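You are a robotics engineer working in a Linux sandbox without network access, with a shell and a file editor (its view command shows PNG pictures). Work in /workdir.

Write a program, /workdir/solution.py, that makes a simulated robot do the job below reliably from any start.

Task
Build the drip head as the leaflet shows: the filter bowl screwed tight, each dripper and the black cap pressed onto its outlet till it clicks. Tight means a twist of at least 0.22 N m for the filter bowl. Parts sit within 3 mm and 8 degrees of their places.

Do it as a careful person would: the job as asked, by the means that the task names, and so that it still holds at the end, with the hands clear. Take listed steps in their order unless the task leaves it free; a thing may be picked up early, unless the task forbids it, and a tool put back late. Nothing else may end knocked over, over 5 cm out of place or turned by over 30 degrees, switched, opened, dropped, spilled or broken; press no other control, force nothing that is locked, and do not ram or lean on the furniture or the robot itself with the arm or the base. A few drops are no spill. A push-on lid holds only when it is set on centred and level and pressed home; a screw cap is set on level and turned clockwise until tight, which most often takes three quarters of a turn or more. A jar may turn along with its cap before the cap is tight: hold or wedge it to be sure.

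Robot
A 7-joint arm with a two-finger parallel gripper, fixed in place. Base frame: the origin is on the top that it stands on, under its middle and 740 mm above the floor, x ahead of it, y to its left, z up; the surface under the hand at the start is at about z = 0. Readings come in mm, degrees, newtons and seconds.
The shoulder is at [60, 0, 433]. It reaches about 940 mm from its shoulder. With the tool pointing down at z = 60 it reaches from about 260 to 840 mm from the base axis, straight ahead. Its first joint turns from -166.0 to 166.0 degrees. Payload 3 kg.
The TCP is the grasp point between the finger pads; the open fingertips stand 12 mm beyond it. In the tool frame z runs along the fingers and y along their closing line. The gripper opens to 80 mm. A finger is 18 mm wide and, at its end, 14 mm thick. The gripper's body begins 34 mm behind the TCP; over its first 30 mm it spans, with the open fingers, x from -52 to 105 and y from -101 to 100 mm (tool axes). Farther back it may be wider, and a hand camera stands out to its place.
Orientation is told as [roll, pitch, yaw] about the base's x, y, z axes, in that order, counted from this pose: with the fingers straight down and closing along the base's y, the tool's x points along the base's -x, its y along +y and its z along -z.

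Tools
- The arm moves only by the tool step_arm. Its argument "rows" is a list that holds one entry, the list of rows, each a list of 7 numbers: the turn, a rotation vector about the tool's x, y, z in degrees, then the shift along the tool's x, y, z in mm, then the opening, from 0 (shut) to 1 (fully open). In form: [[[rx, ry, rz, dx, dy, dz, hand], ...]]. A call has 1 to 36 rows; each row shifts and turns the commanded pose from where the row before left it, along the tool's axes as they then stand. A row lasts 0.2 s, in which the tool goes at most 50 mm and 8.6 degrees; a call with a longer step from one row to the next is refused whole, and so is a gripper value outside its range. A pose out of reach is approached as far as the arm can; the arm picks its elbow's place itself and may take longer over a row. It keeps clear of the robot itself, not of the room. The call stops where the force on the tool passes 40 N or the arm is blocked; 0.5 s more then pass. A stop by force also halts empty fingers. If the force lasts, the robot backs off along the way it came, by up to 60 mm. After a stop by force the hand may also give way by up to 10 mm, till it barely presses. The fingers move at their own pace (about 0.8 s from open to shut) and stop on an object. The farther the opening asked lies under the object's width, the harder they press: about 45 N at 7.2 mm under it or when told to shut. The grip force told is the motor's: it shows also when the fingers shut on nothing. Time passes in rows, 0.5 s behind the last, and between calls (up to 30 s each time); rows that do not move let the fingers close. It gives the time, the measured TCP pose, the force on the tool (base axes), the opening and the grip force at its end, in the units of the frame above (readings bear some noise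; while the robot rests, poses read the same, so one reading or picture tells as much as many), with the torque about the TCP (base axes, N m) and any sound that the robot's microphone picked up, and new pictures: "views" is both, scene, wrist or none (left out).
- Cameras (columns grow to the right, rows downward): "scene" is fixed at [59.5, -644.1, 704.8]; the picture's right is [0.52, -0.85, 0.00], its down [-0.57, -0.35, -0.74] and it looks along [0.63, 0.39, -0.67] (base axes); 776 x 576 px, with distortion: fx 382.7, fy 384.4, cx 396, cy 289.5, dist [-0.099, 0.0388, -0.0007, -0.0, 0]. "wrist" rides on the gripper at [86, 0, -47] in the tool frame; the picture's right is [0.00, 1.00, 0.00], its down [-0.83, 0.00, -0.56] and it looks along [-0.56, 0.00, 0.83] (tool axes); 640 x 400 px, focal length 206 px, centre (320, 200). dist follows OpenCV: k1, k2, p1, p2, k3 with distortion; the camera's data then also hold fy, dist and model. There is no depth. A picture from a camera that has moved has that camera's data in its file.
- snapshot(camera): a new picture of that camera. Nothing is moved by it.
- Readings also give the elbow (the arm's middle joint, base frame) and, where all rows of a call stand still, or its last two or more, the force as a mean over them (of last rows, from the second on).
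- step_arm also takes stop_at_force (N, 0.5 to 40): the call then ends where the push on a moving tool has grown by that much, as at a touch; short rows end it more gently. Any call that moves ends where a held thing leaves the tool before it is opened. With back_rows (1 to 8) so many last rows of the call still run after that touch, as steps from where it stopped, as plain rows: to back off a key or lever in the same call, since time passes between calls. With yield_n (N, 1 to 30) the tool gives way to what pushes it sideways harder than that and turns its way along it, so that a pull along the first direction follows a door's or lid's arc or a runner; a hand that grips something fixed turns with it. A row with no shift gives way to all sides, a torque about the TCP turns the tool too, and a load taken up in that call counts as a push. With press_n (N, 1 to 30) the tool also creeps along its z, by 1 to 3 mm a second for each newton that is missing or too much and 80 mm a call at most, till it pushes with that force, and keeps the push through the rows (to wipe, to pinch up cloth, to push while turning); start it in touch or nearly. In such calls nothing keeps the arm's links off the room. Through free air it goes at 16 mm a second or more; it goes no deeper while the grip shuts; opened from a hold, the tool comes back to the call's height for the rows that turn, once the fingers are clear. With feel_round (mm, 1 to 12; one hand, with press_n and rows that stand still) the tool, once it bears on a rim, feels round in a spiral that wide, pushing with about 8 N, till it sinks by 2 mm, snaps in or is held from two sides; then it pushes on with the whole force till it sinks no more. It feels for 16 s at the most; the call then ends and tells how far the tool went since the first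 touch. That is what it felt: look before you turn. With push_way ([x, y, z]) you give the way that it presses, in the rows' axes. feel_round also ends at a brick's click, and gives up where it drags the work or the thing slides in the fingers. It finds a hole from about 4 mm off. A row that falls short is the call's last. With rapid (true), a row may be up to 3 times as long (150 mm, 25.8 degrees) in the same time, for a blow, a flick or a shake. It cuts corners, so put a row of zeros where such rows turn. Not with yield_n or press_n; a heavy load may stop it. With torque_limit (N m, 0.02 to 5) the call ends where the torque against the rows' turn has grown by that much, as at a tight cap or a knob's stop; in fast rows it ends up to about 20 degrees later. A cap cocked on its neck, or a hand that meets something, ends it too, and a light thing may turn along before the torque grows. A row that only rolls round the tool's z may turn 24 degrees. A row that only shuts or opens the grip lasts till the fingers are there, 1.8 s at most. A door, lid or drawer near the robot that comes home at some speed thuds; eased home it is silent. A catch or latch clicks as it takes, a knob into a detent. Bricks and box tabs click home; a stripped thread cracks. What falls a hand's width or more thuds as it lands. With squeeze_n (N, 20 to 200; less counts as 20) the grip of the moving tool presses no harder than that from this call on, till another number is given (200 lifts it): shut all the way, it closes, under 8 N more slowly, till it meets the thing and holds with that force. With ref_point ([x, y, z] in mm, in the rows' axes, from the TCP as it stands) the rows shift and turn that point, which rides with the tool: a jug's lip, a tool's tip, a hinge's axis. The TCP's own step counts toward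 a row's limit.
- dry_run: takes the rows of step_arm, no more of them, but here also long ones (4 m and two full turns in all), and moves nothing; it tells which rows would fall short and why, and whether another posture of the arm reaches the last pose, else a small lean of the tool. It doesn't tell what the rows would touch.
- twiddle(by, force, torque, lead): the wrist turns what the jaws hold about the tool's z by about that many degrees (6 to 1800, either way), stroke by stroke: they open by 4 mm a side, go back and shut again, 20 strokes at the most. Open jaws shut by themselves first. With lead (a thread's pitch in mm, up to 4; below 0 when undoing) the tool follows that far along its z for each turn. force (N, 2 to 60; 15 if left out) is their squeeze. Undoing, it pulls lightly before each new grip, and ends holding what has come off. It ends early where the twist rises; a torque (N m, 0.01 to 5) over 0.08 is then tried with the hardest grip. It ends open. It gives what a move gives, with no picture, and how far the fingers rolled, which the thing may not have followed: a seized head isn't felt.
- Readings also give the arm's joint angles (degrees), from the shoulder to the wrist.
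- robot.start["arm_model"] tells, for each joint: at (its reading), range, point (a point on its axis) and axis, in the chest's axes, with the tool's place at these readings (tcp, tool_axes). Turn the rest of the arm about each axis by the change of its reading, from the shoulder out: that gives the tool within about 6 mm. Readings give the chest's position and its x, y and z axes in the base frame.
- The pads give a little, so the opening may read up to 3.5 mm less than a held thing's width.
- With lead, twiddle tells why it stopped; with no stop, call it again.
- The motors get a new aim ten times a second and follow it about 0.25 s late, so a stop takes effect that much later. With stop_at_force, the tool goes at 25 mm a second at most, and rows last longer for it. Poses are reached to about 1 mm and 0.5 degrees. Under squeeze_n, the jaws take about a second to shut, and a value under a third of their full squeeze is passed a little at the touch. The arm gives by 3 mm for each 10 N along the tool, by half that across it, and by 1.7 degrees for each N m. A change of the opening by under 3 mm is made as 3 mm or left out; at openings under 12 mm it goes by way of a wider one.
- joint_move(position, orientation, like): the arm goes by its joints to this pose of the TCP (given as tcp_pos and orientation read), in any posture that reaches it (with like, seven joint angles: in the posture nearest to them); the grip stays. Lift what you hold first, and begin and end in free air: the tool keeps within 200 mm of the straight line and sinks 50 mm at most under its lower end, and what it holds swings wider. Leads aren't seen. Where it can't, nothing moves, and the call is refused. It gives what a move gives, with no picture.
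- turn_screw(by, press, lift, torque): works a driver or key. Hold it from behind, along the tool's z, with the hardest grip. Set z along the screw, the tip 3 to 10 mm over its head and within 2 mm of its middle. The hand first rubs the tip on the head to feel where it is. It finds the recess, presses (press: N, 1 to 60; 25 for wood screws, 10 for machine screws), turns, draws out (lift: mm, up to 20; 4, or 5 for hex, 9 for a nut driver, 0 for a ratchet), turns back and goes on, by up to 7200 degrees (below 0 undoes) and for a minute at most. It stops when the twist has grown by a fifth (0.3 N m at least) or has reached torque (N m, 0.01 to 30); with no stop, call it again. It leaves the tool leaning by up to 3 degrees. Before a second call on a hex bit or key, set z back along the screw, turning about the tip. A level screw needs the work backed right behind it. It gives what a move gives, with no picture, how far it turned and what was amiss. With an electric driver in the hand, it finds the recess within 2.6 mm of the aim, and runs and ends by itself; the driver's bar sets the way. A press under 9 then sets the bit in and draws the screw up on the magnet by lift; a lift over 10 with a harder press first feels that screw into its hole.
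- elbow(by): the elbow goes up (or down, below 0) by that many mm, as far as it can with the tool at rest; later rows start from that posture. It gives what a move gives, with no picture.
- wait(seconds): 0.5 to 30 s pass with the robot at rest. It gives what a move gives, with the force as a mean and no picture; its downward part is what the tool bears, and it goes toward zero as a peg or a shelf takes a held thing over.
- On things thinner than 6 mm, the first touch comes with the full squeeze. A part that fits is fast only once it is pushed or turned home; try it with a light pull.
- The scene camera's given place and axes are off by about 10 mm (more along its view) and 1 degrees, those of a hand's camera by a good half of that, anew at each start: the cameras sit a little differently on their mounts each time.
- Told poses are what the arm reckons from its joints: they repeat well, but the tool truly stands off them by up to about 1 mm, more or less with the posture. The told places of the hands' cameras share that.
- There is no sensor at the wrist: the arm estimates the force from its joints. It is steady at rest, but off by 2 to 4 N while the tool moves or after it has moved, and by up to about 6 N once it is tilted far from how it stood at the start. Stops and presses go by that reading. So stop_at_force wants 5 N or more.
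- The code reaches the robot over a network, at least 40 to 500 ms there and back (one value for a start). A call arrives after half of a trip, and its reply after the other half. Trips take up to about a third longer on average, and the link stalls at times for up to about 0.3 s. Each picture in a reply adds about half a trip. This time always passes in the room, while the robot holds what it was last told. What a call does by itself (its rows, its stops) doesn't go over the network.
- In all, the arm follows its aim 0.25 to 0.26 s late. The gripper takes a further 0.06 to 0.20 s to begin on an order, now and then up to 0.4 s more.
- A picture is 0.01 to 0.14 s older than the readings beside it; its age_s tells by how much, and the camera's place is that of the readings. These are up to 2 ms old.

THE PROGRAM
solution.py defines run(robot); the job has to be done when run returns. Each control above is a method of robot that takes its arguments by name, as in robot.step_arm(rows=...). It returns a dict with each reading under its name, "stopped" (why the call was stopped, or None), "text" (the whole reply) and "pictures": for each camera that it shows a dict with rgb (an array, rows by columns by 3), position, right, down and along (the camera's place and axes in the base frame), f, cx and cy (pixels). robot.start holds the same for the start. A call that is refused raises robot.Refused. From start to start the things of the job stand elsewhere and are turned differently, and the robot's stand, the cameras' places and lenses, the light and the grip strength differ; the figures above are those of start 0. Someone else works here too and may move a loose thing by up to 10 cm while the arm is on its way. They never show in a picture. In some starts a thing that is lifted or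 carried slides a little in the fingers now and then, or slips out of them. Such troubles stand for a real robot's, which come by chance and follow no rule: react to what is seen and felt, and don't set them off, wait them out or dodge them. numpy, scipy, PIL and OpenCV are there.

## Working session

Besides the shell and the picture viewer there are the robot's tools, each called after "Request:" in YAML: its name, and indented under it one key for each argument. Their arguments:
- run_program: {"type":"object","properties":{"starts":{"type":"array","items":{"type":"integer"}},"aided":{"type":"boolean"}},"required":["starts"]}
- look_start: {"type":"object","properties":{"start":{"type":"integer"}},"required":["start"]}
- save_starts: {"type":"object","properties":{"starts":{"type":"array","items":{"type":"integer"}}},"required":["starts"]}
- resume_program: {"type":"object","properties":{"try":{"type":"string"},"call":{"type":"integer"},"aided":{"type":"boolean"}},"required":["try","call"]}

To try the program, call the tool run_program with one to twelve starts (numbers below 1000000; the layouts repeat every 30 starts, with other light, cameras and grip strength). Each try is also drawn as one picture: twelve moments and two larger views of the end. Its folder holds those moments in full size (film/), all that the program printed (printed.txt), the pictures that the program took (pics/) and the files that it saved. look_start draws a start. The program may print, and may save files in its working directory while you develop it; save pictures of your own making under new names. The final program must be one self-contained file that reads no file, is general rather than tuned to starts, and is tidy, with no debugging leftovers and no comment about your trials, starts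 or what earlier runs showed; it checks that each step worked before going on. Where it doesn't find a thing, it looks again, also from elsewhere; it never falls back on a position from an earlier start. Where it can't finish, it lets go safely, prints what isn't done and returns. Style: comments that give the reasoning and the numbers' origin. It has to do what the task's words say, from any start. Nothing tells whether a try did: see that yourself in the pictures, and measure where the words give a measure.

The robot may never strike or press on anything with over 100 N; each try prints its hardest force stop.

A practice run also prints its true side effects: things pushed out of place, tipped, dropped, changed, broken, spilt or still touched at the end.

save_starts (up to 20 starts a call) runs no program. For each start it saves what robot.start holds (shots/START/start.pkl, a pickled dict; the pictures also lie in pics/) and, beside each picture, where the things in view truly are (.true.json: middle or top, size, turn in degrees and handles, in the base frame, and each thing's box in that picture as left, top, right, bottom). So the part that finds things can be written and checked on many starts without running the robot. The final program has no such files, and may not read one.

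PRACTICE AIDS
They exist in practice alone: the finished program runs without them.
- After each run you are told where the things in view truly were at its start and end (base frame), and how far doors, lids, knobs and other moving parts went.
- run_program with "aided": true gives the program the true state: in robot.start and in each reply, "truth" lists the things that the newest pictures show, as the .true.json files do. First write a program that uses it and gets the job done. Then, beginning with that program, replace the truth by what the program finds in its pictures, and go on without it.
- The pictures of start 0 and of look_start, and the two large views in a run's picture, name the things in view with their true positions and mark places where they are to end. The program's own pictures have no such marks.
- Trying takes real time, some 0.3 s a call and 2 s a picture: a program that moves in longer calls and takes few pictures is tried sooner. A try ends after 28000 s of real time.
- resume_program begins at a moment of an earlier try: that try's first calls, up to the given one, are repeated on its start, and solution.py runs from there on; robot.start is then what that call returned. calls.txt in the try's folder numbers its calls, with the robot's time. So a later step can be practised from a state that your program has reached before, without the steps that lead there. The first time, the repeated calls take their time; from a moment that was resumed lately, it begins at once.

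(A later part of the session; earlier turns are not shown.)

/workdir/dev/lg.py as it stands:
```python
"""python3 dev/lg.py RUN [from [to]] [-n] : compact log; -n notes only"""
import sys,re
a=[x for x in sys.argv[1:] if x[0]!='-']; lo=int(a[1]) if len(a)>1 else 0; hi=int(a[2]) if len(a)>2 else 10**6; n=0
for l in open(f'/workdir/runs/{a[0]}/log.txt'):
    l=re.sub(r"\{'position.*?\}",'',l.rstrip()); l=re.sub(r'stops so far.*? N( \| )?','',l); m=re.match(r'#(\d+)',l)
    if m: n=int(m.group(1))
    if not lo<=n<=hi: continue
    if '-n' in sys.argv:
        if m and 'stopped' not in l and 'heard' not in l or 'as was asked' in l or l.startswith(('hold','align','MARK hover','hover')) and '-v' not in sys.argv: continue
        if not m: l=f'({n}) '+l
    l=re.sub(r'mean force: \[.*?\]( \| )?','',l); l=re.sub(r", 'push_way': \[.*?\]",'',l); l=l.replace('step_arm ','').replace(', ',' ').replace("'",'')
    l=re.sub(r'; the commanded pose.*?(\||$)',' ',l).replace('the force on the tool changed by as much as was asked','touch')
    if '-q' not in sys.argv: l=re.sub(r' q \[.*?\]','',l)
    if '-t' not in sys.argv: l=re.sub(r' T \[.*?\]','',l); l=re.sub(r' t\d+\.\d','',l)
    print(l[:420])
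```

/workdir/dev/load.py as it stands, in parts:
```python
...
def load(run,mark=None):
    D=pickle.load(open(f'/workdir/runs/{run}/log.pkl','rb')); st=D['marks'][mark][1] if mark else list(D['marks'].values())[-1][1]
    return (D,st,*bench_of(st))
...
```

Request:
run_program:
  starts: [174,175,176,177,178,179,180,181,182,183,184,185]
  aided: false

```text
start 174: the program ran to its end; ended at 872 s after 553 calls; force stops 0; side effects: none; picture: runs/065_start174/film.png
truly, at the start (base frame, mm): filter screen middle [640.0, 334.0, 31.0], turned -59.0 degrees; rubber gasket middle [757.0, 43.0, 12.0], turned 97.0 degrees; filter bowl middle [729.0, 119.0, 27.0], turned -42.0 degrees; blue dripper middle [743.0, 369.0, 10.0], turned 113.0 degrees; red dripper middle [675.0, 421.0, 10.0], turned 79.0 degrees; blanking cap middle [648.0, 275.0, 10.0], turned 115.0 degrees; yellow dripper middle [543.0, 516.0, 10.0], turned 20.0 degrees; red dripper middle [594.0, 419.0, 10.0], turned -144.0 degrees; green dripper middle [678.0, 544.0, 10.0], turned 160.0 degrees; leaflet middle [393.0, 260.0, 133.0], turned 101.0 degrees
truly, at the end (base frame, mm): rubber gasket middle [552.0, 167.0, 38.0], turned 51.0 degrees; filter bowl middle [552.0, 166.0, 75.0], turned 42.0 degrees; blue dripper middle [543.0, 240.0, 51.0], turned 54.0 degrees; red dripper middle [539.0, 278.0, 51.0], turned 72.0 degrees; blanking cap middle [535.0, 316.0, 46.0], turned 122.0 degrees; yellow dripper middle [530.0, 353.0, 51.0], turned 35.0 degrees; red dripper middle [526.0, 391.0, 51.0], turned 63.0 degrees; green dripper middle [521.0, 429.0, 51.0], turned 97.0 degrees; leaflet middle [393.0, 260.0, 133.0], turned 101.0 degrees; long axle sleeve middle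 [624.0, 592.0, 19.0], turned 97.0 degrees; short collar middle [616.0, 656.0, 6.0], turned 97.0 degrees; nylon sheave middle [696.0, 615.0, 8.0], turned 97.0 degrees; short collar middle [610.0, 711.0, 6.0], turned 97.0 degrees; nylon sheave middle [686.0, 705.0, 8.0], turned 97.0 degrees; leaflet middle [277.0, 773.0, 133.0], turned 97.0 degrees; cap nut middle [680.0, 800.0, 11.0], turned 97.0 degrees
The drip head is built.

start 175: the program ran to its end; ended at 1270 s after 628 calls; force stops 0; side effects: none; picture: runs/065_start175/film.png
truly, at the start (base frame, mm): filter screen middle [177.0, 569.0, 31.0], turned -110.0 degrees; rubber gasket middle [590.0, 527.0, 12.0], turned 139.0 degrees; filter bowl middle [515.0, 427.0, 27.0], turned 123.0 degrees; blue dripper middle [246.0, 665.0, 10.0], turned 126.0 degrees; red dripper middle [396.0, 754.0, 10.0], turned -151.0 degrees; blanking cap middle [350.0, 619.0, 10.0], turned -50.0 degrees; yellow dripper middle [519.0, 558.0, 10.0], turned -99.0 degrees; red dripper middle [48.0, 754.0, 10.0], turned -141.0 degrees; green dripper middle [253.0, 767.0, 10.0], turned -108.0 degrees; leaflet middle [-256.0, 740.0, 133.0], turned 139.0 degrees; long axle sleeve middle [123.0, 839.0, 19.0], turned 139.0 degrees; short collar middle [74.0, 882.0, 6.0], turned 139.0 degrees; short collar middle [33.0, 918.0, 6.0], turned 139.0 degrees
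truly, at the end (base frame, mm): rubber gasket middle [357.0, 476.0, 38.0], turned 143.0 degrees; filter bowl middle [356.0, 475.0, 75.0], turned -92.0 degrees; blue dripper middle [300.0, 525.0, 51.0], turned -104.0 degrees; red dripper middle [271.0, 550.0, 51.0], turned -72.0 degrees; blanking cap middle [243.0, 575.0, 46.0], turned -31.0 degrees; yellow dripper middle [214.0, 600.0, 51.0], turned -63.0 degrees; red dripper middle [185.0, 625.0, 51.0], turned -18.0 degrees; green dripper middle [157.0, 650.0, 51.0], turned -30.0 degrees; long axle sleeve middle [123.0, 839.0, 19.0], turned 139.0 degrees; short collar middle [74.0, 882.0, 6.0], turned 139.0 degrees; nylon sheave middle [161.0, 905.0, 8.0], turned 139.0 degrees; leaflet middle [191.0, 353.0, 133.0], turned 139.0 degrees; short collar middle [33.0, 918.0, 6.0], turned 139.0 degrees; nylon sheave middle [93.0, 964.0, 8.0], turned 139.0 degrees; leaflet middle [-256.0, 740.0, 133.0], turned 139.0 degrees; cap nut middle [25.0, 1031.0, 11.0], turned 139.0 degrees
The drip head is built.

start 176: the program ran to its end; ended at 843 s after 551 calls; force stops 0; side effects: none; picture: runs/065_start176/film.png
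truly, at the start (base frame, mm): filter screen middle [714.0, -95.0, 31.0], turned -123.0 degrees; rubber gasket middle [800.0, -61.0, 12.0], turned 96.0 degrees; filter bowl middle [644.0, 327.0, 27.0], turned -34.0 degrees; blue dripper middle [665.0, 213.0, 10.0], turned 109.0 degrees; red dripper middle [743.0, -157.0, 10.0], turned 143.0 degrees; blanking cap middle [745.0, 294.0, 10.0], turned 14.0 degrees; yellow dripper middle [697.0, 426.0, 10.0], turned 77.0 degrees; red dripper middle [730.0, 354.0, 10.0], turned -162.0 degrees; green dripper middle [791.0, 413.0, 10.0], turned 40.0 degrees; leaflet middle [391.0, 58.0, 133.0], turned 82.0 degrees
truly, at the end (base frame, mm): rubber gasket middle [595.0, 62.0, 38.0], turned 103.0 degrees; filter bowl middle [595.0, 62.0, 75.0], turned -75.0 degrees; blue dripper middle [586.0, 136.0, 51.0], turned 82.0 degrees; red dripper middle [569.0, 287.0, 51.0], turned 105.0 degrees; blanking cap middle [578.0, 212.0, 46.0], turned 137.0 degrees; yellow dripper middle [574.0, 250.0, 51.0], turned 35.0 degrees; red dripper middle [582.0, 174.0, 51.0], turned 83.0 degrees; green dripper middle [565.0, 325.0, 51.0], turned 52.0 degrees; long axle sleeve middle [668.0, 488.0, 19.0], turned 96.0 degrees; short collar middle [661.0, 552.0, 6.0], turned 96.0 degrees; nylon sheave middle [741.0, 511.0, 8.0], turned 96.0 degrees; leaflet middle [391.0, 58.0, 133.0], turned 82.0 degrees; short collar middle [654.0, 607.0, 6.0], turned 96.0 degrees; nylon sheave middle [731.0, 600.0, 8.0], turned 96.0 degrees; leaflet middle [322.0, 670.0, 133.0], turned 96.0 degrees; cap nut middle [725.0, 695.0, 11.0], turned 96.0 degrees
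The drip head is built.

start 177: the program ran to its end; ended at 1199 s after 639 calls; force stops 0; side effects: none; picture: runs/065_start177/film.png
truly, at the start (base frame, mm): filter screen middle [749.0, 94.0, 31.0], turned -169.0 degrees; rubber gasket middle [790.0, -10.0, 12.0], turned 90.0 degrees; filter bowl middle [748.0, 305.0, 27.0], turned 84.0 degrees; blue dripper middle [704.0, 148.0, 10.0], turned 82.0 degrees; red dripper middle [757.0, 153.0, 10.0], turned -34.0 degrees; blanking cap middle [667.0, -7.0, 10.0], turned -97.0 degrees; yellow dripper middle [704.0, 378.0, 10.0], turned -169.0 degrees; red dripper middle [810.0, 228.0, 10.0], turned -87.0 degrees; green dripper middle [825.0, 93.0, 10.0], turned 112.0 degrees; leaflet middle [394.0, 149.0, 133.0], turned 83.0 degrees
truly, at the end (base frame, mm): rubber gasket middle [602.0, 137.0, 38.0], turned 106.0 degrees; filter bowl middle [601.0, 136.0, 75.0], turned -98.0 degrees; blue dripper middle [601.0, 211.0, 51.0], turned -60.0 degrees; red dripper middle [600.0, 363.0, 51.0], turned -130.0 degrees; blanking cap middle [600.0, 287.0, 46.0], turned -95.0 degrees; yellow dripper middle [600.0, 325.0, 51.0], turned -12.0 degrees; red dripper middle [600.0, 249.0, 51.0], turned -46.0 degrees; green dripper middle [599.0, 401.0, 51.0], turned -82.0 degrees; long axle sleeve middle [719.0, 552.0, 19.0], turned 90.0 degrees; short collar middle [718.0, 617.0, 6.0], turned 90.0 degrees; nylon sheave middle [794.0, 568.0, 8.0], turned 90.0 degrees; leaflet middle [394.0, 149.0, 133.0], turned 83.0 degrees; nylon sheave middle [793.0, 658.0, 8.0], turned 90.0 degrees; leaflet middle [394.0, 770.0, 133.0], turned 90.0 degrees; cap nut middle [737.0, 782.0, 11.0], turned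 90.0 degrees
The drip head is built.

start 178: the program ran to its end; ended at 1011 s after 621 calls; force stops 0; side effects: none; picture: runs/065_start178/film.png
truly, at the start (base frame, mm): filter screen middle [608.0, -242.0, 31.0], turned 168.0 degrees; rubber gasket middle [730.0, -203.0, 12.0], turned 85.0 degrees; filter bowl middle [674.0, 113.0, 27.0], turned 124.0 degrees; blue dripper middle [664.0, 4.0, 10.0], turned -102.0 degrees; red dripper middle [628.0, -66.0, 10.0], turned 120.0 degrees; blanking cap middle [613.0, -135.0, 10.0], turned -51.0 degrees; yellow dripper middle [796.0, 295.0, 10.0], turned 122.0 degrees; red dripper middle [798.0, -66.0, 10.0], turned 154.0 degrees; green dripper middle [764.0, 91.0, 10.0], turned 59.0 degrees; leaflet middle [391.0, 30.0, 133.0], turned 96.0 degrees
truly, at the end (base frame, mm): rubber gasket middle [552.0, -42.0, 38.0], turned 81.0 degrees; filter bowl middle [552.0, -43.0, 75.0], turned -52.0 degrees; red dripper middle [562.0, 70.0, 51.0], turned 93.0 degrees; blanking cap middle [565.0, 107.0, 46.0], turned -55.0 degrees; yellow dripper middle [568.0, 145.0, 51.0], turned -95.0 degrees; red dripper middle [571.0, 183.0, 51.0], turned 105.0 degrees; green dripper middle [574.0, 221.0, 51.0], turned -161.0 degrees; long axle sleeve middle [706.0, 361.0, 19.0], turned 85.0 degrees; leaflet middle [391.0, 30.0, 133.0], turned 96.0 degrees; short collar middle [711.0, 425.0, 6.0], turned 85.0 degrees; nylon sheave middle [782.0, 369.0, 8.0], turned 85.0 degrees; short collar middle [716.0, 480.0, 6.0], turned 85.0 degrees; nylon sheave middle [789.0, 459.0, 8.0], turned 85.0 degrees; leaflet middle [402.0, 607.0, 133.0], turned 85.0 degrees; cap nut middle [802.0, 553.0, 11.0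], turned 85.0 degrees; cap nut middle [745.0, 588.0, 11.0], turned 85.0 degrees
The drip head is built.

start 179: the program ran to its end; ended at 999 s after 590 calls; force stops 0; side effects: none; picture: runs/065_start179/film.png
truly, at the start (base frame, mm): filter screen middle [533.0, 445.0, 31.0], turned 60.0 degrees; rubber gasket middle [602.0, 482.0, 12.0], turned 135.0 degrees; filter bowl middle [410.0, 711.0, 27.0], turned -128.0 degrees; blue dripper middle [258.0, 717.0, 10.0], turned -30.0 degrees; red dripper middle [490.0, 652.0, 10.0], turned 115.0 degrees; blanking cap middle [402.0, 491.0, 10.0], turned -57.0 degrees; yellow dripper middle [469.0, 476.0, 10.0], turned -150.0 degrees; red dripper middle [349.0, 603.0, 10.0], turned -7.0 degrees; green dripper middle [369.0, 550.0, 10.0], turned 134.0 degrees
truly, at the end (base frame, mm): rubber gasket middle [365.0, 452.0, 38.0], turned 135.0 degrees; filter bowl middle [365.0, 450.0, 75.0], turned -16.0 degrees; blue dripper middle [312.0, 504.0, 51.0], turned -21.0 degrees; red dripper middle [204.0, 611.0, 51.0], turned 173.0 degrees; blanking cap middle [258.0, 557.0, 46.0], turned -12.0 degrees; yellow dripper middle [231.0, 584.0, 51.0], turned -99.0 degrees; red dripper middle [285.0, 530.0, 51.0], turned -78.0 degrees; green dripper middle [177.0, 638.0, 51.0], turned 101.0 degrees; leaflet middle [216.0, 354.0, 133.0], turned 135.0 degrees; nylon sheave middle [199.0, 893.0, 8.0], turned 135.0 degrees; leaflet middle [-228.0, 756.0, 133.0], turned 135.0 degrees
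The drip head is built.

start 180: the program ran to its end; ended at 1041 s after 628 calls; force stops 0; side effects: none; picture: runs/065_start180/film.png
truly, at the start (base frame, mm): filter screen middle [728.0, 29.0, 31.0], turned -7.0 degrees; rubber gasket middle [788.0, -71.0, 12.0], turned 91.0 degrees; filter bowl middle [752.0, 288.0, 27.0], turned 120.0 degrees; blue dripper middle [720.0, 134.0, 10.0], turned 67.0 degrees; red dripper middle [679.0, 197.0, 10.0], turned -121.0 degrees; blanking cap middle [799.0, 381.0, 10.0], turned 111.0 degrees; yellow dripper middle [711.0, 443.0, 10.0], turned 57.0 degrees; red dripper middle [771.0, 77.0, 10.0], turned 82.0 degrees; green dripper middle [824.0, -137.0, 10.0], turned -51.0 degrees; leaflet middle [384.0, 80.0, 133.0], turned 75.0 degrees; long axle sleeve middle [705.0, 487.0, 19.0], turned 91.0 degrees; ignition lead boot middle [178.0, 209.0, 7.0], turned 91.0 degrees; ignition lead boot middle [180.0, 149.0, 7.0], turned 91.0 degrees; leaflet middle [375.0, 699.0, 133.0], turned 91.0 degrees; short collar middle [703.0, 552.0, 6.0], turned 91.0 degrees
truly, at the end (base frame, mm): filter bowl middle [595.0, 69.0, 75.0], turned -71.0 degrees; blue dripper middle [593.0, 144.0, 51.0], turned -149.0 degrees; red dripper middle [592.0, 182.0, 51.0], turned 170.0 degrees; blanking cap middle [591.0, 220.0, 46.0], turned -68.0 degrees; yellow dripper middle [590.0, 258.0, 51.0], turned -1.0 degrees; red dripper middle [589.0, 296.0, 51.0], turned -54.0 degrees; green dripper middle [588.0, 334.0, 51.0], turned -60.0 degrees; long axle sleeve middle [705.0, 487.0, 19.0], turned 91.0 degrees; short collar middle [703.0, 552.0, 6.0], turned 91.0 degrees; nylon sheave middle [779.0, 504.0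, 8.0], turned 91.0 degrees; leaflet middle [384.0, 80.0, 133.0], turned 75.0 degrees; short collar middle [702.0, 607.0, 6.0], turned 91.0 degrees; nylon sheave middle [777.0, 593.0, 8.0], turned 91.0 degrees; leaflet middle [375.0, 699.0, 133.0], turned 91.0 degrees; cap nut middle [780.0, 689.0, 11.0], turned 91.0 degrees; cap nut middle [719.0, 717.0, 11.0], turned 91.0 degrees
The drip head is built.

start 181: the program ran to its end; ended at 815 s after 557 calls; force stops 0; side effects: none; picture: runs/065_start181/film.png
truly, at the start (base frame, mm): filter screen middle [671.0, -36.0, 31.0], turned -95.0 degrees; rubber gasket middle [731.0, -1.0, 12.0], turned 95.0 degrees; filter bowl middle [548.0, 29.0, 27.0], turned 175.0 degrees; blue dripper middle [696.0, 348.0, 10.0], turned 151.0 degrees; red dripper middle [742.0, 109.0, 10.0], turned 161.0 degrees; blanking cap middle [641.0, 233.0, 10.0], turned -173.0 degrees; yellow dripper middle [732.0, 435.0, 10.0], turned -132.0 degrees; red dripper middle [646.0, 432.0, 10.0], turned -134.0 degrees; green dripper middle [625.0, 164.0, 10.0], turned 106.0 degrees; leaflet middle [354.0, 214.0, 133.0], turned 102.0 degrees
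truly, at the end (base frame, mm): rubber gasket middle [529.0, 125.0, 38.0], turned 86.0 degrees; filter bowl middle [528.0, 125.0, 75.0], turned 115.0 degrees; blue dripper middle [521.0, 200.0, 51.0], turned 169.0 degrees; red dripper middle [518.0, 238.0, 51.0], turned 50.0 degrees; blanking cap middle [514.0, 275.0, 46.0], turned 177.0 degrees; yellow dripper middle [510.0, 313.0, 51.0], turned -66.0 degrees; red dripper middle [507.0, 351.0, 51.0], turned -40.0 degrees; green dripper middle [503.0, 389.0, 51.0], turned 71.0 degrees; leaflet middle [354.0, 214.0, 133.0], turned 102.0 degrees; long axle sleeve middle [608.0, 550.0, 19.0], turned 95.0 degrees; short collar middle [602.0, 614.0, 6.0], turned 95.0 degrees; nylon sheave middle [681.0, 572.0, 8.0], turned 95.0 degrees; short collar middle [597.0, 669.0, 6.0], turned 95.0 degrees; nylon sheave middle [673.0, 661.0, 8.0], turned 95.0 degrees; leaflet middle [265.0, 738.0, 133.0], turned 95.0 degrees; cap nut middle [669.0, 756.0, 11.0], turned 95.0 degrees
The drip head is built.

start 182: the program ran to its end; ended at 971 s after 590 calls; force stops 0; side effects: none; picture: runs/065_start182/film.png
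truly, at the start (base frame, mm): filter screen middle [686.0, 80.0, 31.0], turned 118.0 degrees; rubber gasket middle [836.0, -84.0, 12.0], turned 94.0 degrees; filter bowl middle [685.0, -44.0, 27.0], turned -1.0 degrees; blue dripper middle [709.0, 319.0, 10.0], turned 10.0 degrees; red dripper middle [775.0, 147.0, 10.0], turned 131.0 degrees; blanking cap middle [836.0, 69.0, 10.0], turned 98.0 degrees; yellow dripper middle [827.0, 133.0, 10.0], turned 119.0 degrees; red dripper middle [765.0, 278.0, 10.0], turned 16.0 degrees; green dripper middle [826.0, -12.0, 10.0], turned -73.0 degrees
truly, at the end (base frame, mm): rubber gasket middle [637.0, 48.0, 38.0], turned 97.0 degrees; filter bowl middle [636.0, 48.0, 75.0], turned -65.0 degrees; blue dripper middle [631.0, 122.0, 51.0], turned -70.0 degrees; red dripper middle [629.0, 160.0, 51.0], turned -149.0 degrees; blanking cap middle [626.0, 198.0, 46.0], turned 131.0 degrees; yellow dripper middle [624.0, 236.0, 51.0], turned -68.0 degrees; red dripper middle [621.0, 274.0, 51.0], turned -54.0 degrees; green dripper middle [618.0, 312.0, 51.0], turned -112.0 degrees; long axle sleeve middle [728.0, 470.0, 19.0], turned 94.0 degrees; short collar middle [723.0, 535.0, 6.0], turned 94.0 degrees; leaflet middle [426.0, 86.0, 133.0], turned 74.0 degrees; nylon sheave middle [802.0, 490.0, 8.0], turned 94.0 degrees; short collar middle [720.0, 590.0, 6.0], turned 94.0 degrees; nylon sheave middle [795.0, 580.0, 8.0], turned 94.0 degrees; leaflet middle [390.0, 667.0, 133.0], turned 94.0 degrees
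The drip head is built.

start 183: the program ran to its end; ended at 793 s after 520 calls; force stops 0; side effects: none; picture: runs/065_start183/film.png
truly, at the start (base frame, mm): filter screen middle [680.0, 97.0, 31.0], turned -60.0 degrees; rubber gasket middle [747.0, -171.0, 12.0], turned 87.0 degrees; filter bowl middle [568.0, -175.0, 27.0], turned -4.0 degrees; blue dripper middle [677.0, -85.0, 10.0], turned -103.0 degrees; red dripper middle [626.0, 61.0, 10.0], turned 24.0 degrees; blanking cap middle [600.0, 338.0, 10.0], turned -17.0 degrees; yellow dripper middle [806.0, -91.0, 10.0], turned 84.0 degrees; red dripper middle [591.0, -91.0, 10.0], turned -26.0 degrees; green dripper middle [771.0, -244.0, 10.0], turned 42.0 degrees; leaflet middle [381.0, 146.0, 133.0], turned 79.0 degrees
truly, at the end (base frame, mm): rubber gasket middle [566.0, -16.0, 38.0], turned 84.0 degrees; filter bowl middle [565.0, -16.0, 75.0], turned -83.0 degrees; blue dripper middle [569.0, 59.0, 51.0], turned -52.0 degrees; red dripper middle [571.0, 97.0, 51.0], turned 86.0 degrees; blanking cap middle [573.0, 135.0, 46.0], turned -22.0 degrees; yellow dripper middle [575.0, 173.0, 51.0], turned 77.0 degrees; red dripper middle [577.0, 210.0, 51.0], turned -90.0 degrees; green dripper middle [579.0, 248.0, 51.0], turned 21.0 degrees; leaflet middle [381.0, 146.0, 133.0], turned 79.0 degrees; long axle sleeve middle [707.0, 392.0, 19.0], turned 87.0 degrees; short collar middle [710.0, 457.0, 6.0], turned 87.0 degrees; nylon sheave middle [782.0, 403.0, 8.0], turned 87.0 degrees; short collar middle [713.0, 512.0, 6.0], turned 87.0 degrees; nylon sheave middle [787.0, 493.0, 8.0], turned 87.0 degrees; leaflet middle [395.0, 629.0, 133.0], turned 87.0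 degrees; cap nut middle [797.0, 587.0, 11.0], turned 87.0 degrees
The drip head is built.

start 184: the program ran to its end; ended at 823 s after 515 calls; force stops 0; side effects: none; picture: runs/065_start184/film.png
truly, at the start (base frame, mm): filter screen middle [739.0, 163.0, 31.0], turned 13.0 degrees; rubber gasket middle [693.0, -110.0, 12.0], turned 87.0 degrees; filter bowl middle [688.0, -13.0, 27.0], turned 47.0 degrees; blue dripper middle [699.0, 212.0, 10.0], turned -41.0 degrees; red dripper middle [692.0, -167.0, 10.0], turned -51.0 degrees; blanking cap middle [528.0, 375.0, 10.0], turned -138.0 degrees; yellow dripper middle [568.0, 31.0, 10.0], turned -23.0 degrees; red dripper middle [585.0, 89.0, 10.0], turned 158.0 degrees; green dripper middle [529.0, -98.0, 10.0], turned -176.0 degrees; leaflet middle [341.0, 53.0, 133.0], turned 92.0 degrees; ignition lead boot middle [106.0, 217.0, 7.0], turned 87.0 degrees; leaflet middle [341.0, 690.0, 133.0], turned 87.0 degrees; ignition lead boot middle [103.0, 157.0, 7.0], turned 87.0 degrees; long axle sleeve middle [653.0, 453.0, 19.0], turned 87.0 degrees
truly, at the end (base frame, mm): rubber gasket middle [512.0, 46.0, 38.0], turned 84.0 degrees; filter bowl middle [511.0, 45.0, 75.0], turned -67.0 degrees; blue dripper middle [515.0, 120.0, 51.0], turned -43.0 degrees; red dripper middle [523.0, 272.0, 51.0], turned -94.0 degrees; blanking cap middle [519.0, 196.0, 46.0], turned -141.0 degrees; yellow dripper middle [521.0, 234.0, 51.0], turned -49.0 degrees; red dripper middle [517.0, 158.0, 51.0], turned 56.0 degrees; green dripper middle [525.0, 310.0, 51.0], turned -143.0 degrees; long axle sleeve middle [653.0, 453.0, 19.0], turned 87.0 degrees; short collar middle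 [656.0, 518.0, 6.0], turned 87.0 degrees; nylon sheave middle [728.0, 464.0, 8.0], turned 87.0 degrees; leaflet middle [341.0, 53.0, 133.0], turned 92.0 degrees; nylon sheave middle [733.0, 554.0, 8.0], turned 87.0 degrees; leaflet middle [341.0, 690.0, 133.0], turned 87.0 degrees; cap nut middle [743.0, 649.0, 11.0], turned 87.0 degrees
The drip head is built.

start 185: the program ran to its end; ended at 942 s after 597 calls; force stops 0; side effects: none; picture: runs/065_start185/film.png
truly, at the start (base frame, mm): filter screen middle [496.0, 364.0, 31.0], turned -54.0 degrees; rubber gasket middle [599.0, 558.0, 12.0], turned 141.0 degrees; filter bowl middle [468.0, 630.0, 27.0], turned -33.0 degrees; blue dripper middle [553.0, 514.0, 10.0], turned -36.0 degrees; red dripper middle [279.0, 703.0, 10.0], turned 80.0 degrees; blanking cap middle [240.0, 749.0, 10.0], turned -154.0 degrees; yellow dripper middle [375.0, 402.0, 10.0], turned -82.0 degrees; red dripper middle [384.0, 731.0, 10.0], turned -112.0 degrees; green dripper middle [357.0, 633.0, 10.0], turned -141.0 degrees; leaflet middle [190.0, 372.0, 133.0], turned 136.0 degrees
truly, at the end (base frame, mm): rubber gasket middle [364.0, 512.0, 38.0], turned 145.0 degrees; filter bowl middle [363.0, 512.0, 75.0], turned -66.0 degrees; blue dripper middle [306.0, 560.0, 51.0], turned -37.0 degrees; red dripper middle [191.0, 659.0, 51.0], turned -6.0 degrees; blanking cap middle [248.0, 610.0, 46.0], turned -104.0 degrees; yellow dripper middle [219.0, 634.0, 51.0], turned -5.0 degrees; red dripper middle [277.0, 585.0, 51.0], turned -69.0 degrees; green dripper middle [162.0, 684.0, 51.0], turned -86.0 degrees; long axle sleeve middle [126.0, 872.0, 19.0], turned 139.0 degrees;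 nylon sheave middle [163.0, 939.0, 8.0], turned 139.0 degrees; leaflet middle [190.0, 372.0, 133.0], turned 136.0 degrees
The drip head is built.
```

```bash
cd /workdir && cat dev/odd.sh; bash dev/odd.sh 065; ls runs/065_start178 runs/065_start178/film; head -c 1500 runs/065_start178/calls.txt
```

```text
for d in /workdir/runs/$1_start*; do r=$(basename $d); python3 /workdir/dev/lg.py $r -q | grep -E "^#" | grep -E "leant|passed its|blocked|thud|short|crack|left the" | sed "s/^/${r#*start} /" | cut -c1-250; done
runs/065_start178:
calls.txt
film
film.png
pics
printed.txt
solution.py

runs/065_start178/film:
00_0s.png
01_37s.png
02_79s.png
03_120s.png
04_171s.png
05_238s.png
06_334s.png
07_467s.png
08_642s.png
09_754s.png
10_882s.png
11_1011s.png
1 1.6 s step_arm
2 3.8 s joint_move
3 6.0 s joint_move
4 8.2 s joint_move
5 8.4 s snapshot
6 11.4 s joint_move
7 13.1 s joint_move
8 13.2 s snapshot
9 17.0 s joint_move
10 17.2 s snapshot
11 20.2 s joint_move
12 22.0 s joint_move
13 22.2 s snapshot
14 26.3 s joint_move
15 27.8 s joint_move
16 28.0 s snapshot
17 30.3 s joint_move
18 30.5 s snapshot
19 32.5 s joint_move
20 32.7 s snapshot
21 36.6 s joint_move
22 36.8 s snapshot
23 39.4 s joint_move
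24 39.6 s snapshot
25 41.9 s joint_move
26 42.1 s snapshot
27 45.2 s joint_move
28 45.4 s snapshot
29 55.1 s joint_move
30 55.2 s snapshot
31 57.9 s joint_move
32 58.1 s snapshot
33 60.6 s joint_move
34 60.8 s snapshot
35 62.3 s joint_move
36 62.5 s snapshot
37 64.7 s step_arm
38 67.5 s joint_move
39 70.4 s joint_move
40 73.2 s joint_move
41 73.4 s snapshot
42 74.8 s step_arm
43 77.3 s step_arm
44 78.6 s step_arm
45 80.1 s step_arm
46 81.4 s joint_move
47 82.6 s joint_move
48 83.7 s joint_move
49 84.9 s joint_move
50 86.0 s joint_move
51 87.0 s joint_move
52 88.1 s joint_move
53 88.3 s snapshot
54 89.8 s step_arm
55 90.0 s snapshot
56 91.4 s step_arm
57 93.1 s step_arm
58 94.2 s step_arm
59 95.3 s step_arm
60 95.5 s snapshot
61 97.2 s step_arm
62 97.3 s snapshot
63 99.0 s step_arm
64 100.0 s joint_move
65 107.1 s step_arm
66 109.0 s step_arm
67 110.3 s step_arm
68 110.5 s snapshot
69 113.3 s joint_move
70 116.4 s joint_move
71 119.6 s joint_move
72 122.7 s joint_move
73 122.9 s snapshot
74 124.5 s step_arm
75 127.7 s joint_move
76 13Traceback (most recent call last):
  File "/workdir/dev/lg.py", line 4, in <module>
    for l in open(f'/workdir/runs/{a[0]}/log.txt'):
             ~~~~^^^^^^^^^^^^^^^^^^^^^^^^^^^^^^^^^
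FileNotFoundError: [Errno 2] No such file or directory: '/workdir/runs/065_start174/log.txt'
Traceback (most recent call last):
  File "/workdir/dev/lg.py", line 4, in <module>
    for l in open(f'/workdir/runs/{a[0]}/log.txt'):
             ~~~~^^^^^^^^^^^^^^^^^^^^^^^^^^^^^^^^^
FileNotFoundError: [Errno 2] No such file or directory: '/workdir/runs/065_start175/log.txt'
Traceback (most recent call last):
  File "/workdir/dev/lg.py", line 4, in <module>
    for l in open(f'/workdir/runs/{a[0]}/log.txt'):
             ~~~~^^^^^^^^^^^^^^^^^^^^^^^^^^^^^^^^^
FileNotFoundError: [Errno 2] No such file or directory: '/workdir/runs/065_start176/log.txt'
Traceback (most recent call last):
  File "/workdir/dev/lg.py", line 4, in <module>
    for l in open(f'/workdir/runs/{a[0]}/log.txt'):
             ~~~~^^^^^^^^^^^^^^^^^^^^^^^^^^^^^^^^^
FileNotFoundError: [Errno 2] No such file or directory: '/workdir/runs/065_start177/log.txt'
Traceback (most recent call last):
  File "/workdir/dev/lg.py", line 4, in <module>
    for l in open(f'/workdir/runs/{a[0]}/log.txt'):
             ~~~~^^^^^^^^^^^^^^^^^^^^^^^^^^^^^^^^^
FileNotFoundError: [Errno 2] No such file or directory: '/workdir/runs/065_start178/log.txt'
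Traceback (most recent call last):
  File "/workdir/dev/lg.py", line 4, in <module>
    for l in open(f'/workdir/runs/{a[0]}/log.txt'):
             ~~~~^^^^^^^^^^^^^^^^^^^^^^^^^^^^^^^^^
FileNotFoundError: [Errno 2] No such file or directory: '/workdir/runs/065_start179/log.txt'
Traceback (most recent call last):
  File "/workdir/dev/lg.py", line 4, in <module>
    for l in open(f'/workdir/runs/{a[0]}/log.txt'):
             ~~~~^^^^^^^^^^^^^^^^^^^^^^^^^^^^^^^^^
FileNotFoundError: [Errno 2] No such file or directory: '/workdir/runs/065_start180/log.txt'
Traceback (most recent call last):
  File "/workdir/dev/lg.py", line 4, in <module>
    for l in open(f'/workdir/runs/{a[0]}/log.txt'):
             ~~~~^^^^^^^^^^^^^^^^^^^^^^^^^^^^^^^^^
FileNotFoundError: [Errno 2] No such file or directory: '/workdir/runs/065_start181/log.txt'
Traceback (most recent call last):
  File "/workdir/dev/lg.py", line 4, in <module>
    for l in open(f'/workdir/runs/{a[0]}/log.txt'):
             ~~~~^^^^^^^^^^^^^^^^^^^^^^^^^^^^^^^^^
FileNotFoundError: [Errno 2] No such file or directory: '/workdir/runs/065_start182/log.txt'
Traceback (most recent call last):
  File "/workdir/dev/lg.py", line 4, in <module>
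    for l in open(f'/workdir/runs/{a[0]}/log.txt'):
             ~~~~^^^^^^^^^^^^^^^^^^^^^^^^^^^^^^^^^
FileNotFoundError: [Errno 2] No such file or directory: '/workdir/runs/065_start183/log.txt'
Traceback (most recent call last):
  File "/workdir/dev/lg.py", line 4, in <module>
    for l in open(f'/workdir/runs/{a[0]}/log.txt'):
             ~~~~^^^^^^^^^^^^^^^^^^^^^^^^^^^^^^^^^
FileNotFoundError: [Errno 2] No such file or directory: '/workdir/runs/065_start184/log.txt'
Traceback (most recent call last):
  File "/workdir/dev/lg.py", line 4, in <module>
    for l in open(f'/workdir/runs/{a[0]}/log.txt'):
             ~~~~^^^^^^^^^^^^^^^^^^^^^^^^^^^^^^^^^
FileNotFoundError: [Errno 2] No such file or directory: '/workdir/runs/065_start185/log.txt'
```

View /workdir/runs/065_start178/film.png

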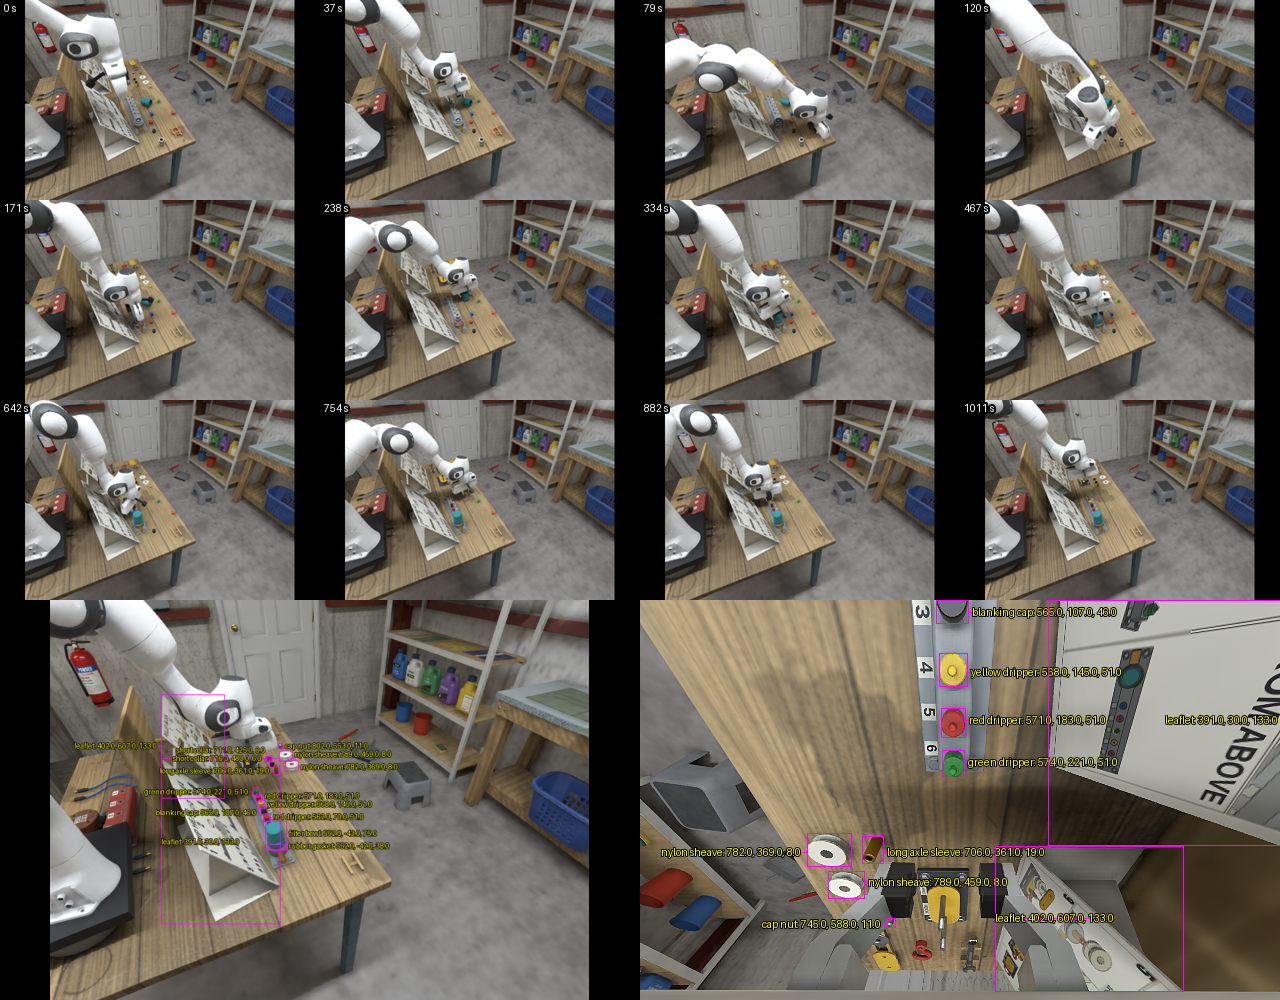

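View /workdir/runs/065_start180/film.png

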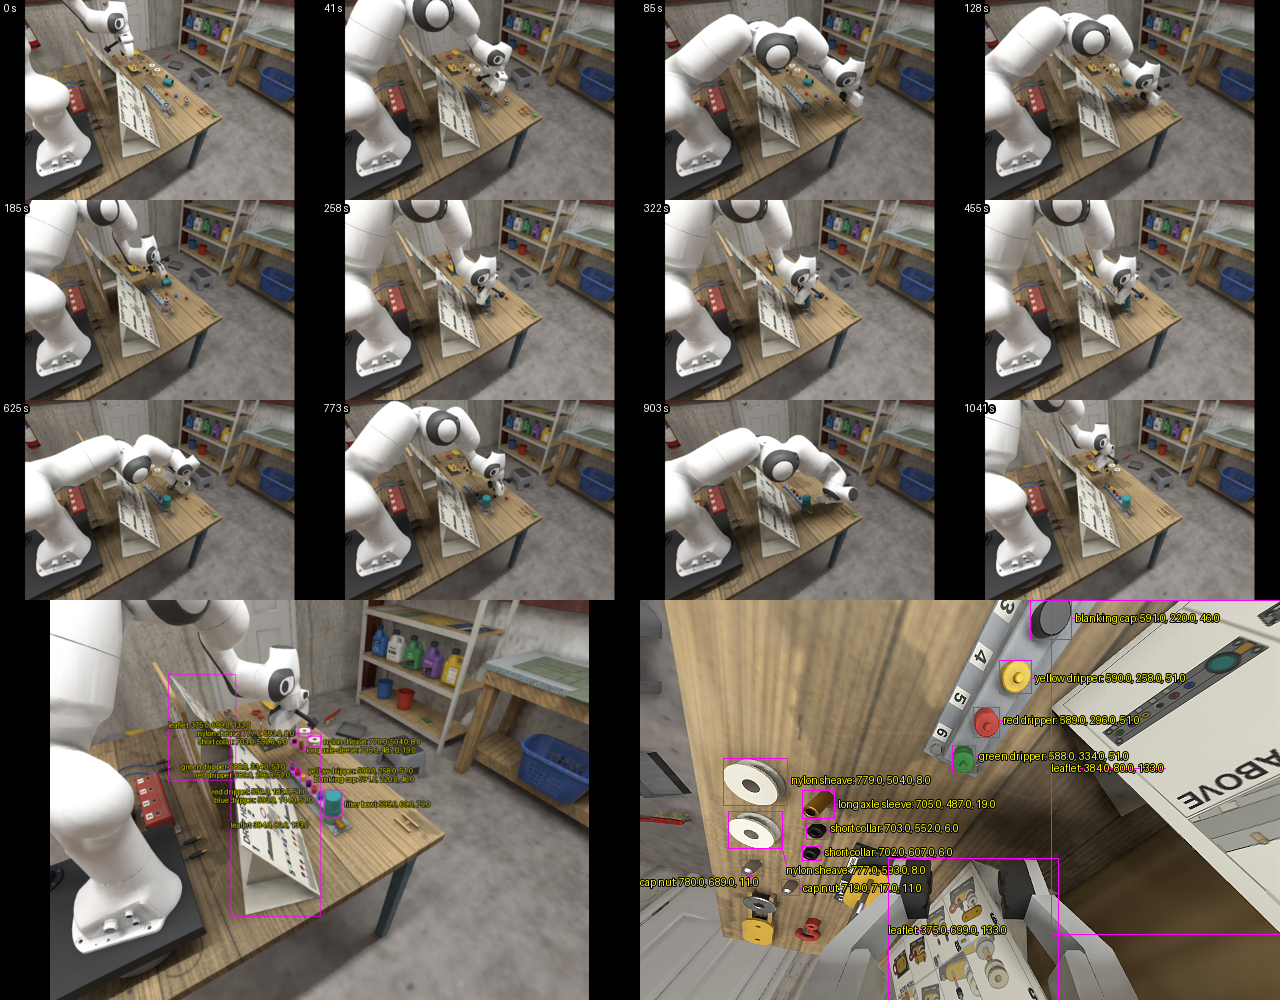

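```bash
cd /workdir && ls runs/065_start178/pics | tail -12; ls runs/065_start178/pics | wc -l; for d in runs/065_start*; do echo "$d: $(awk '{$1="";$2="";$3="";print}' $d/calls.txt | sort | uniq -c | tr '\n' ';')"; done | cut -c1-600
```

```text
636_wrist.json
636_wrist.png
640_wrist.json
640_wrist.png
652_wrist.json
652_wrist.png
656_wrist.json
656_wrist.png
669_wrist.json
669_wrist.png
671_wrist.json
671_wrist.png
158
runs/065_start174:     179    joint_move;     75    snapshot;    299    step_arm;
runs/065_start175:     250    joint_move;     75    snapshot;    303    step_arm;
runs/065_start176:     205    joint_move;     76    snapshot;    270    step_arm;
runs/065_start177:     227    joint_move;     83    snapshot;    329    step_arm;
runs/065_start178:     206    joint_move;     77    snapshot;    338    step_arm;
runs/065_start179:     221    joint_move;     73    snapshot;    296    step_arm;
runs/065_start180:     233    joint_move;     87    snapshot;    308    step_arm;
runs/065_start181:     184    joint_move;     77    snapshot;    296    step_arm;
runs/065_start182:     239    joint_move;     78    snapshot;    273    step_arm;
runs/065_start183:     188    joint_move;     71    snapshot;    261    step_arm;
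runs/065_start184:     195    joint_move;     71    snapshot;    249    step_arm;
runs/065_start185:     244    joint_move;     77    snapshot;    276    step_arm;
```

```bash
cd /workdir && cat runs/065_start178/pics/671_wrist.json; cat > dev/chk065.py <<'EOF'
import json, glob, numpy as np, cv2
ends={174:((552,166),(521,429)),175:((356,475),(157,650)),176:((595,62),(565,325)),177:((601,136),(599,401)),178:((552,-43),(574,221)),
179:((365,450),(177,638)),180:((595,69),(588,334)),181:((528,125),(503,389)),182:((636,48),(618,312)),183:((565,-16),(579,248)),184:((511,45),(525,310)),185:((363,512),(162,684))}
def proj(c,p):
    d=np.array(p)-c['position']; z=d@c['along']
    return np.array([d@c['right'],d@c['down']])/z*c['f']+[c['cx'],c['cy']],z
def crop(f,px,z,mm,label):
    im=cv2.imread(f); r=max(int(mm*206/z),10)
    M=np.float32([[105/r,0,105-px[0]*105/r],[0,105/r,105-px[1]*105/r]])
    o=cv2.warpAffine(im,M,(210,210),flags=cv2.INTER_CUBIC); cv2.putText(o,label,(3,15),0,0.5,(0,255,255),1); return o
A=[];B=[]
for s,(n,g) in ends.items():
    n=np.array(n,float);u=(np.array(g)-n);u/=np.linalg.norm(u)
    fs=sorted(glob.glob(f'runs/065_start{s}/pics/*_wrist.png'))
    a=b=None; bowl=False
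    for f in fs:
        c=json.load(open(f[:-4]+'.json')); im=cv2.imread(f)
        px,z=proj(c,[*n,60])
        if 0<z<420 and 30<px[0]<610 and 25<px[1]<300:
            hsv=cv2.cvtColor(im,cv2.COLOR_BGR2HSV); r=int(25*206/z); x,y=map(int,px)
            p=hsv[max(y-r,0):y+r,max(x-r,0):x+r]
            teal=((abs(p[...,0].astype(int)-91)<10)&(p[...,1]>90)).mean()
            k=int(f.split('/')[-1][:3])
            if teal>0.25 and k>120: bowl=True
            if not bowl: a=crop(f,px,z,65,f'{s} #{k}')
        px,z=proj(c,[*(n+u*75),50])
        if 0<z<300 and 20<px[0]<620 and 20<px[1]<260: b=crop(f,px,z,75,f'{s} #{f.split("/")[-1][:3]}')
    A.append(a);B.append(b)
cv2.imwrite('dev/a.png',np.vstack([np.hstack(A[:6]),np.hstack(A[6:]),np.hstack(B[:6]),np.hstack(B[6:])]))
EOF
python3 dev/chk065.py
```

```text
{"position": [567.9, 135.6, 114.7], "right": [-0.9967, 0.0818, -0.0007], "down": [0.0672, 0.8234, 0.5634], "along": [0.0465, 0.5615, -0.8262], "f": 206.3, "cx": 320.0, "cy": 200.0, "age_s": 0.024}
```

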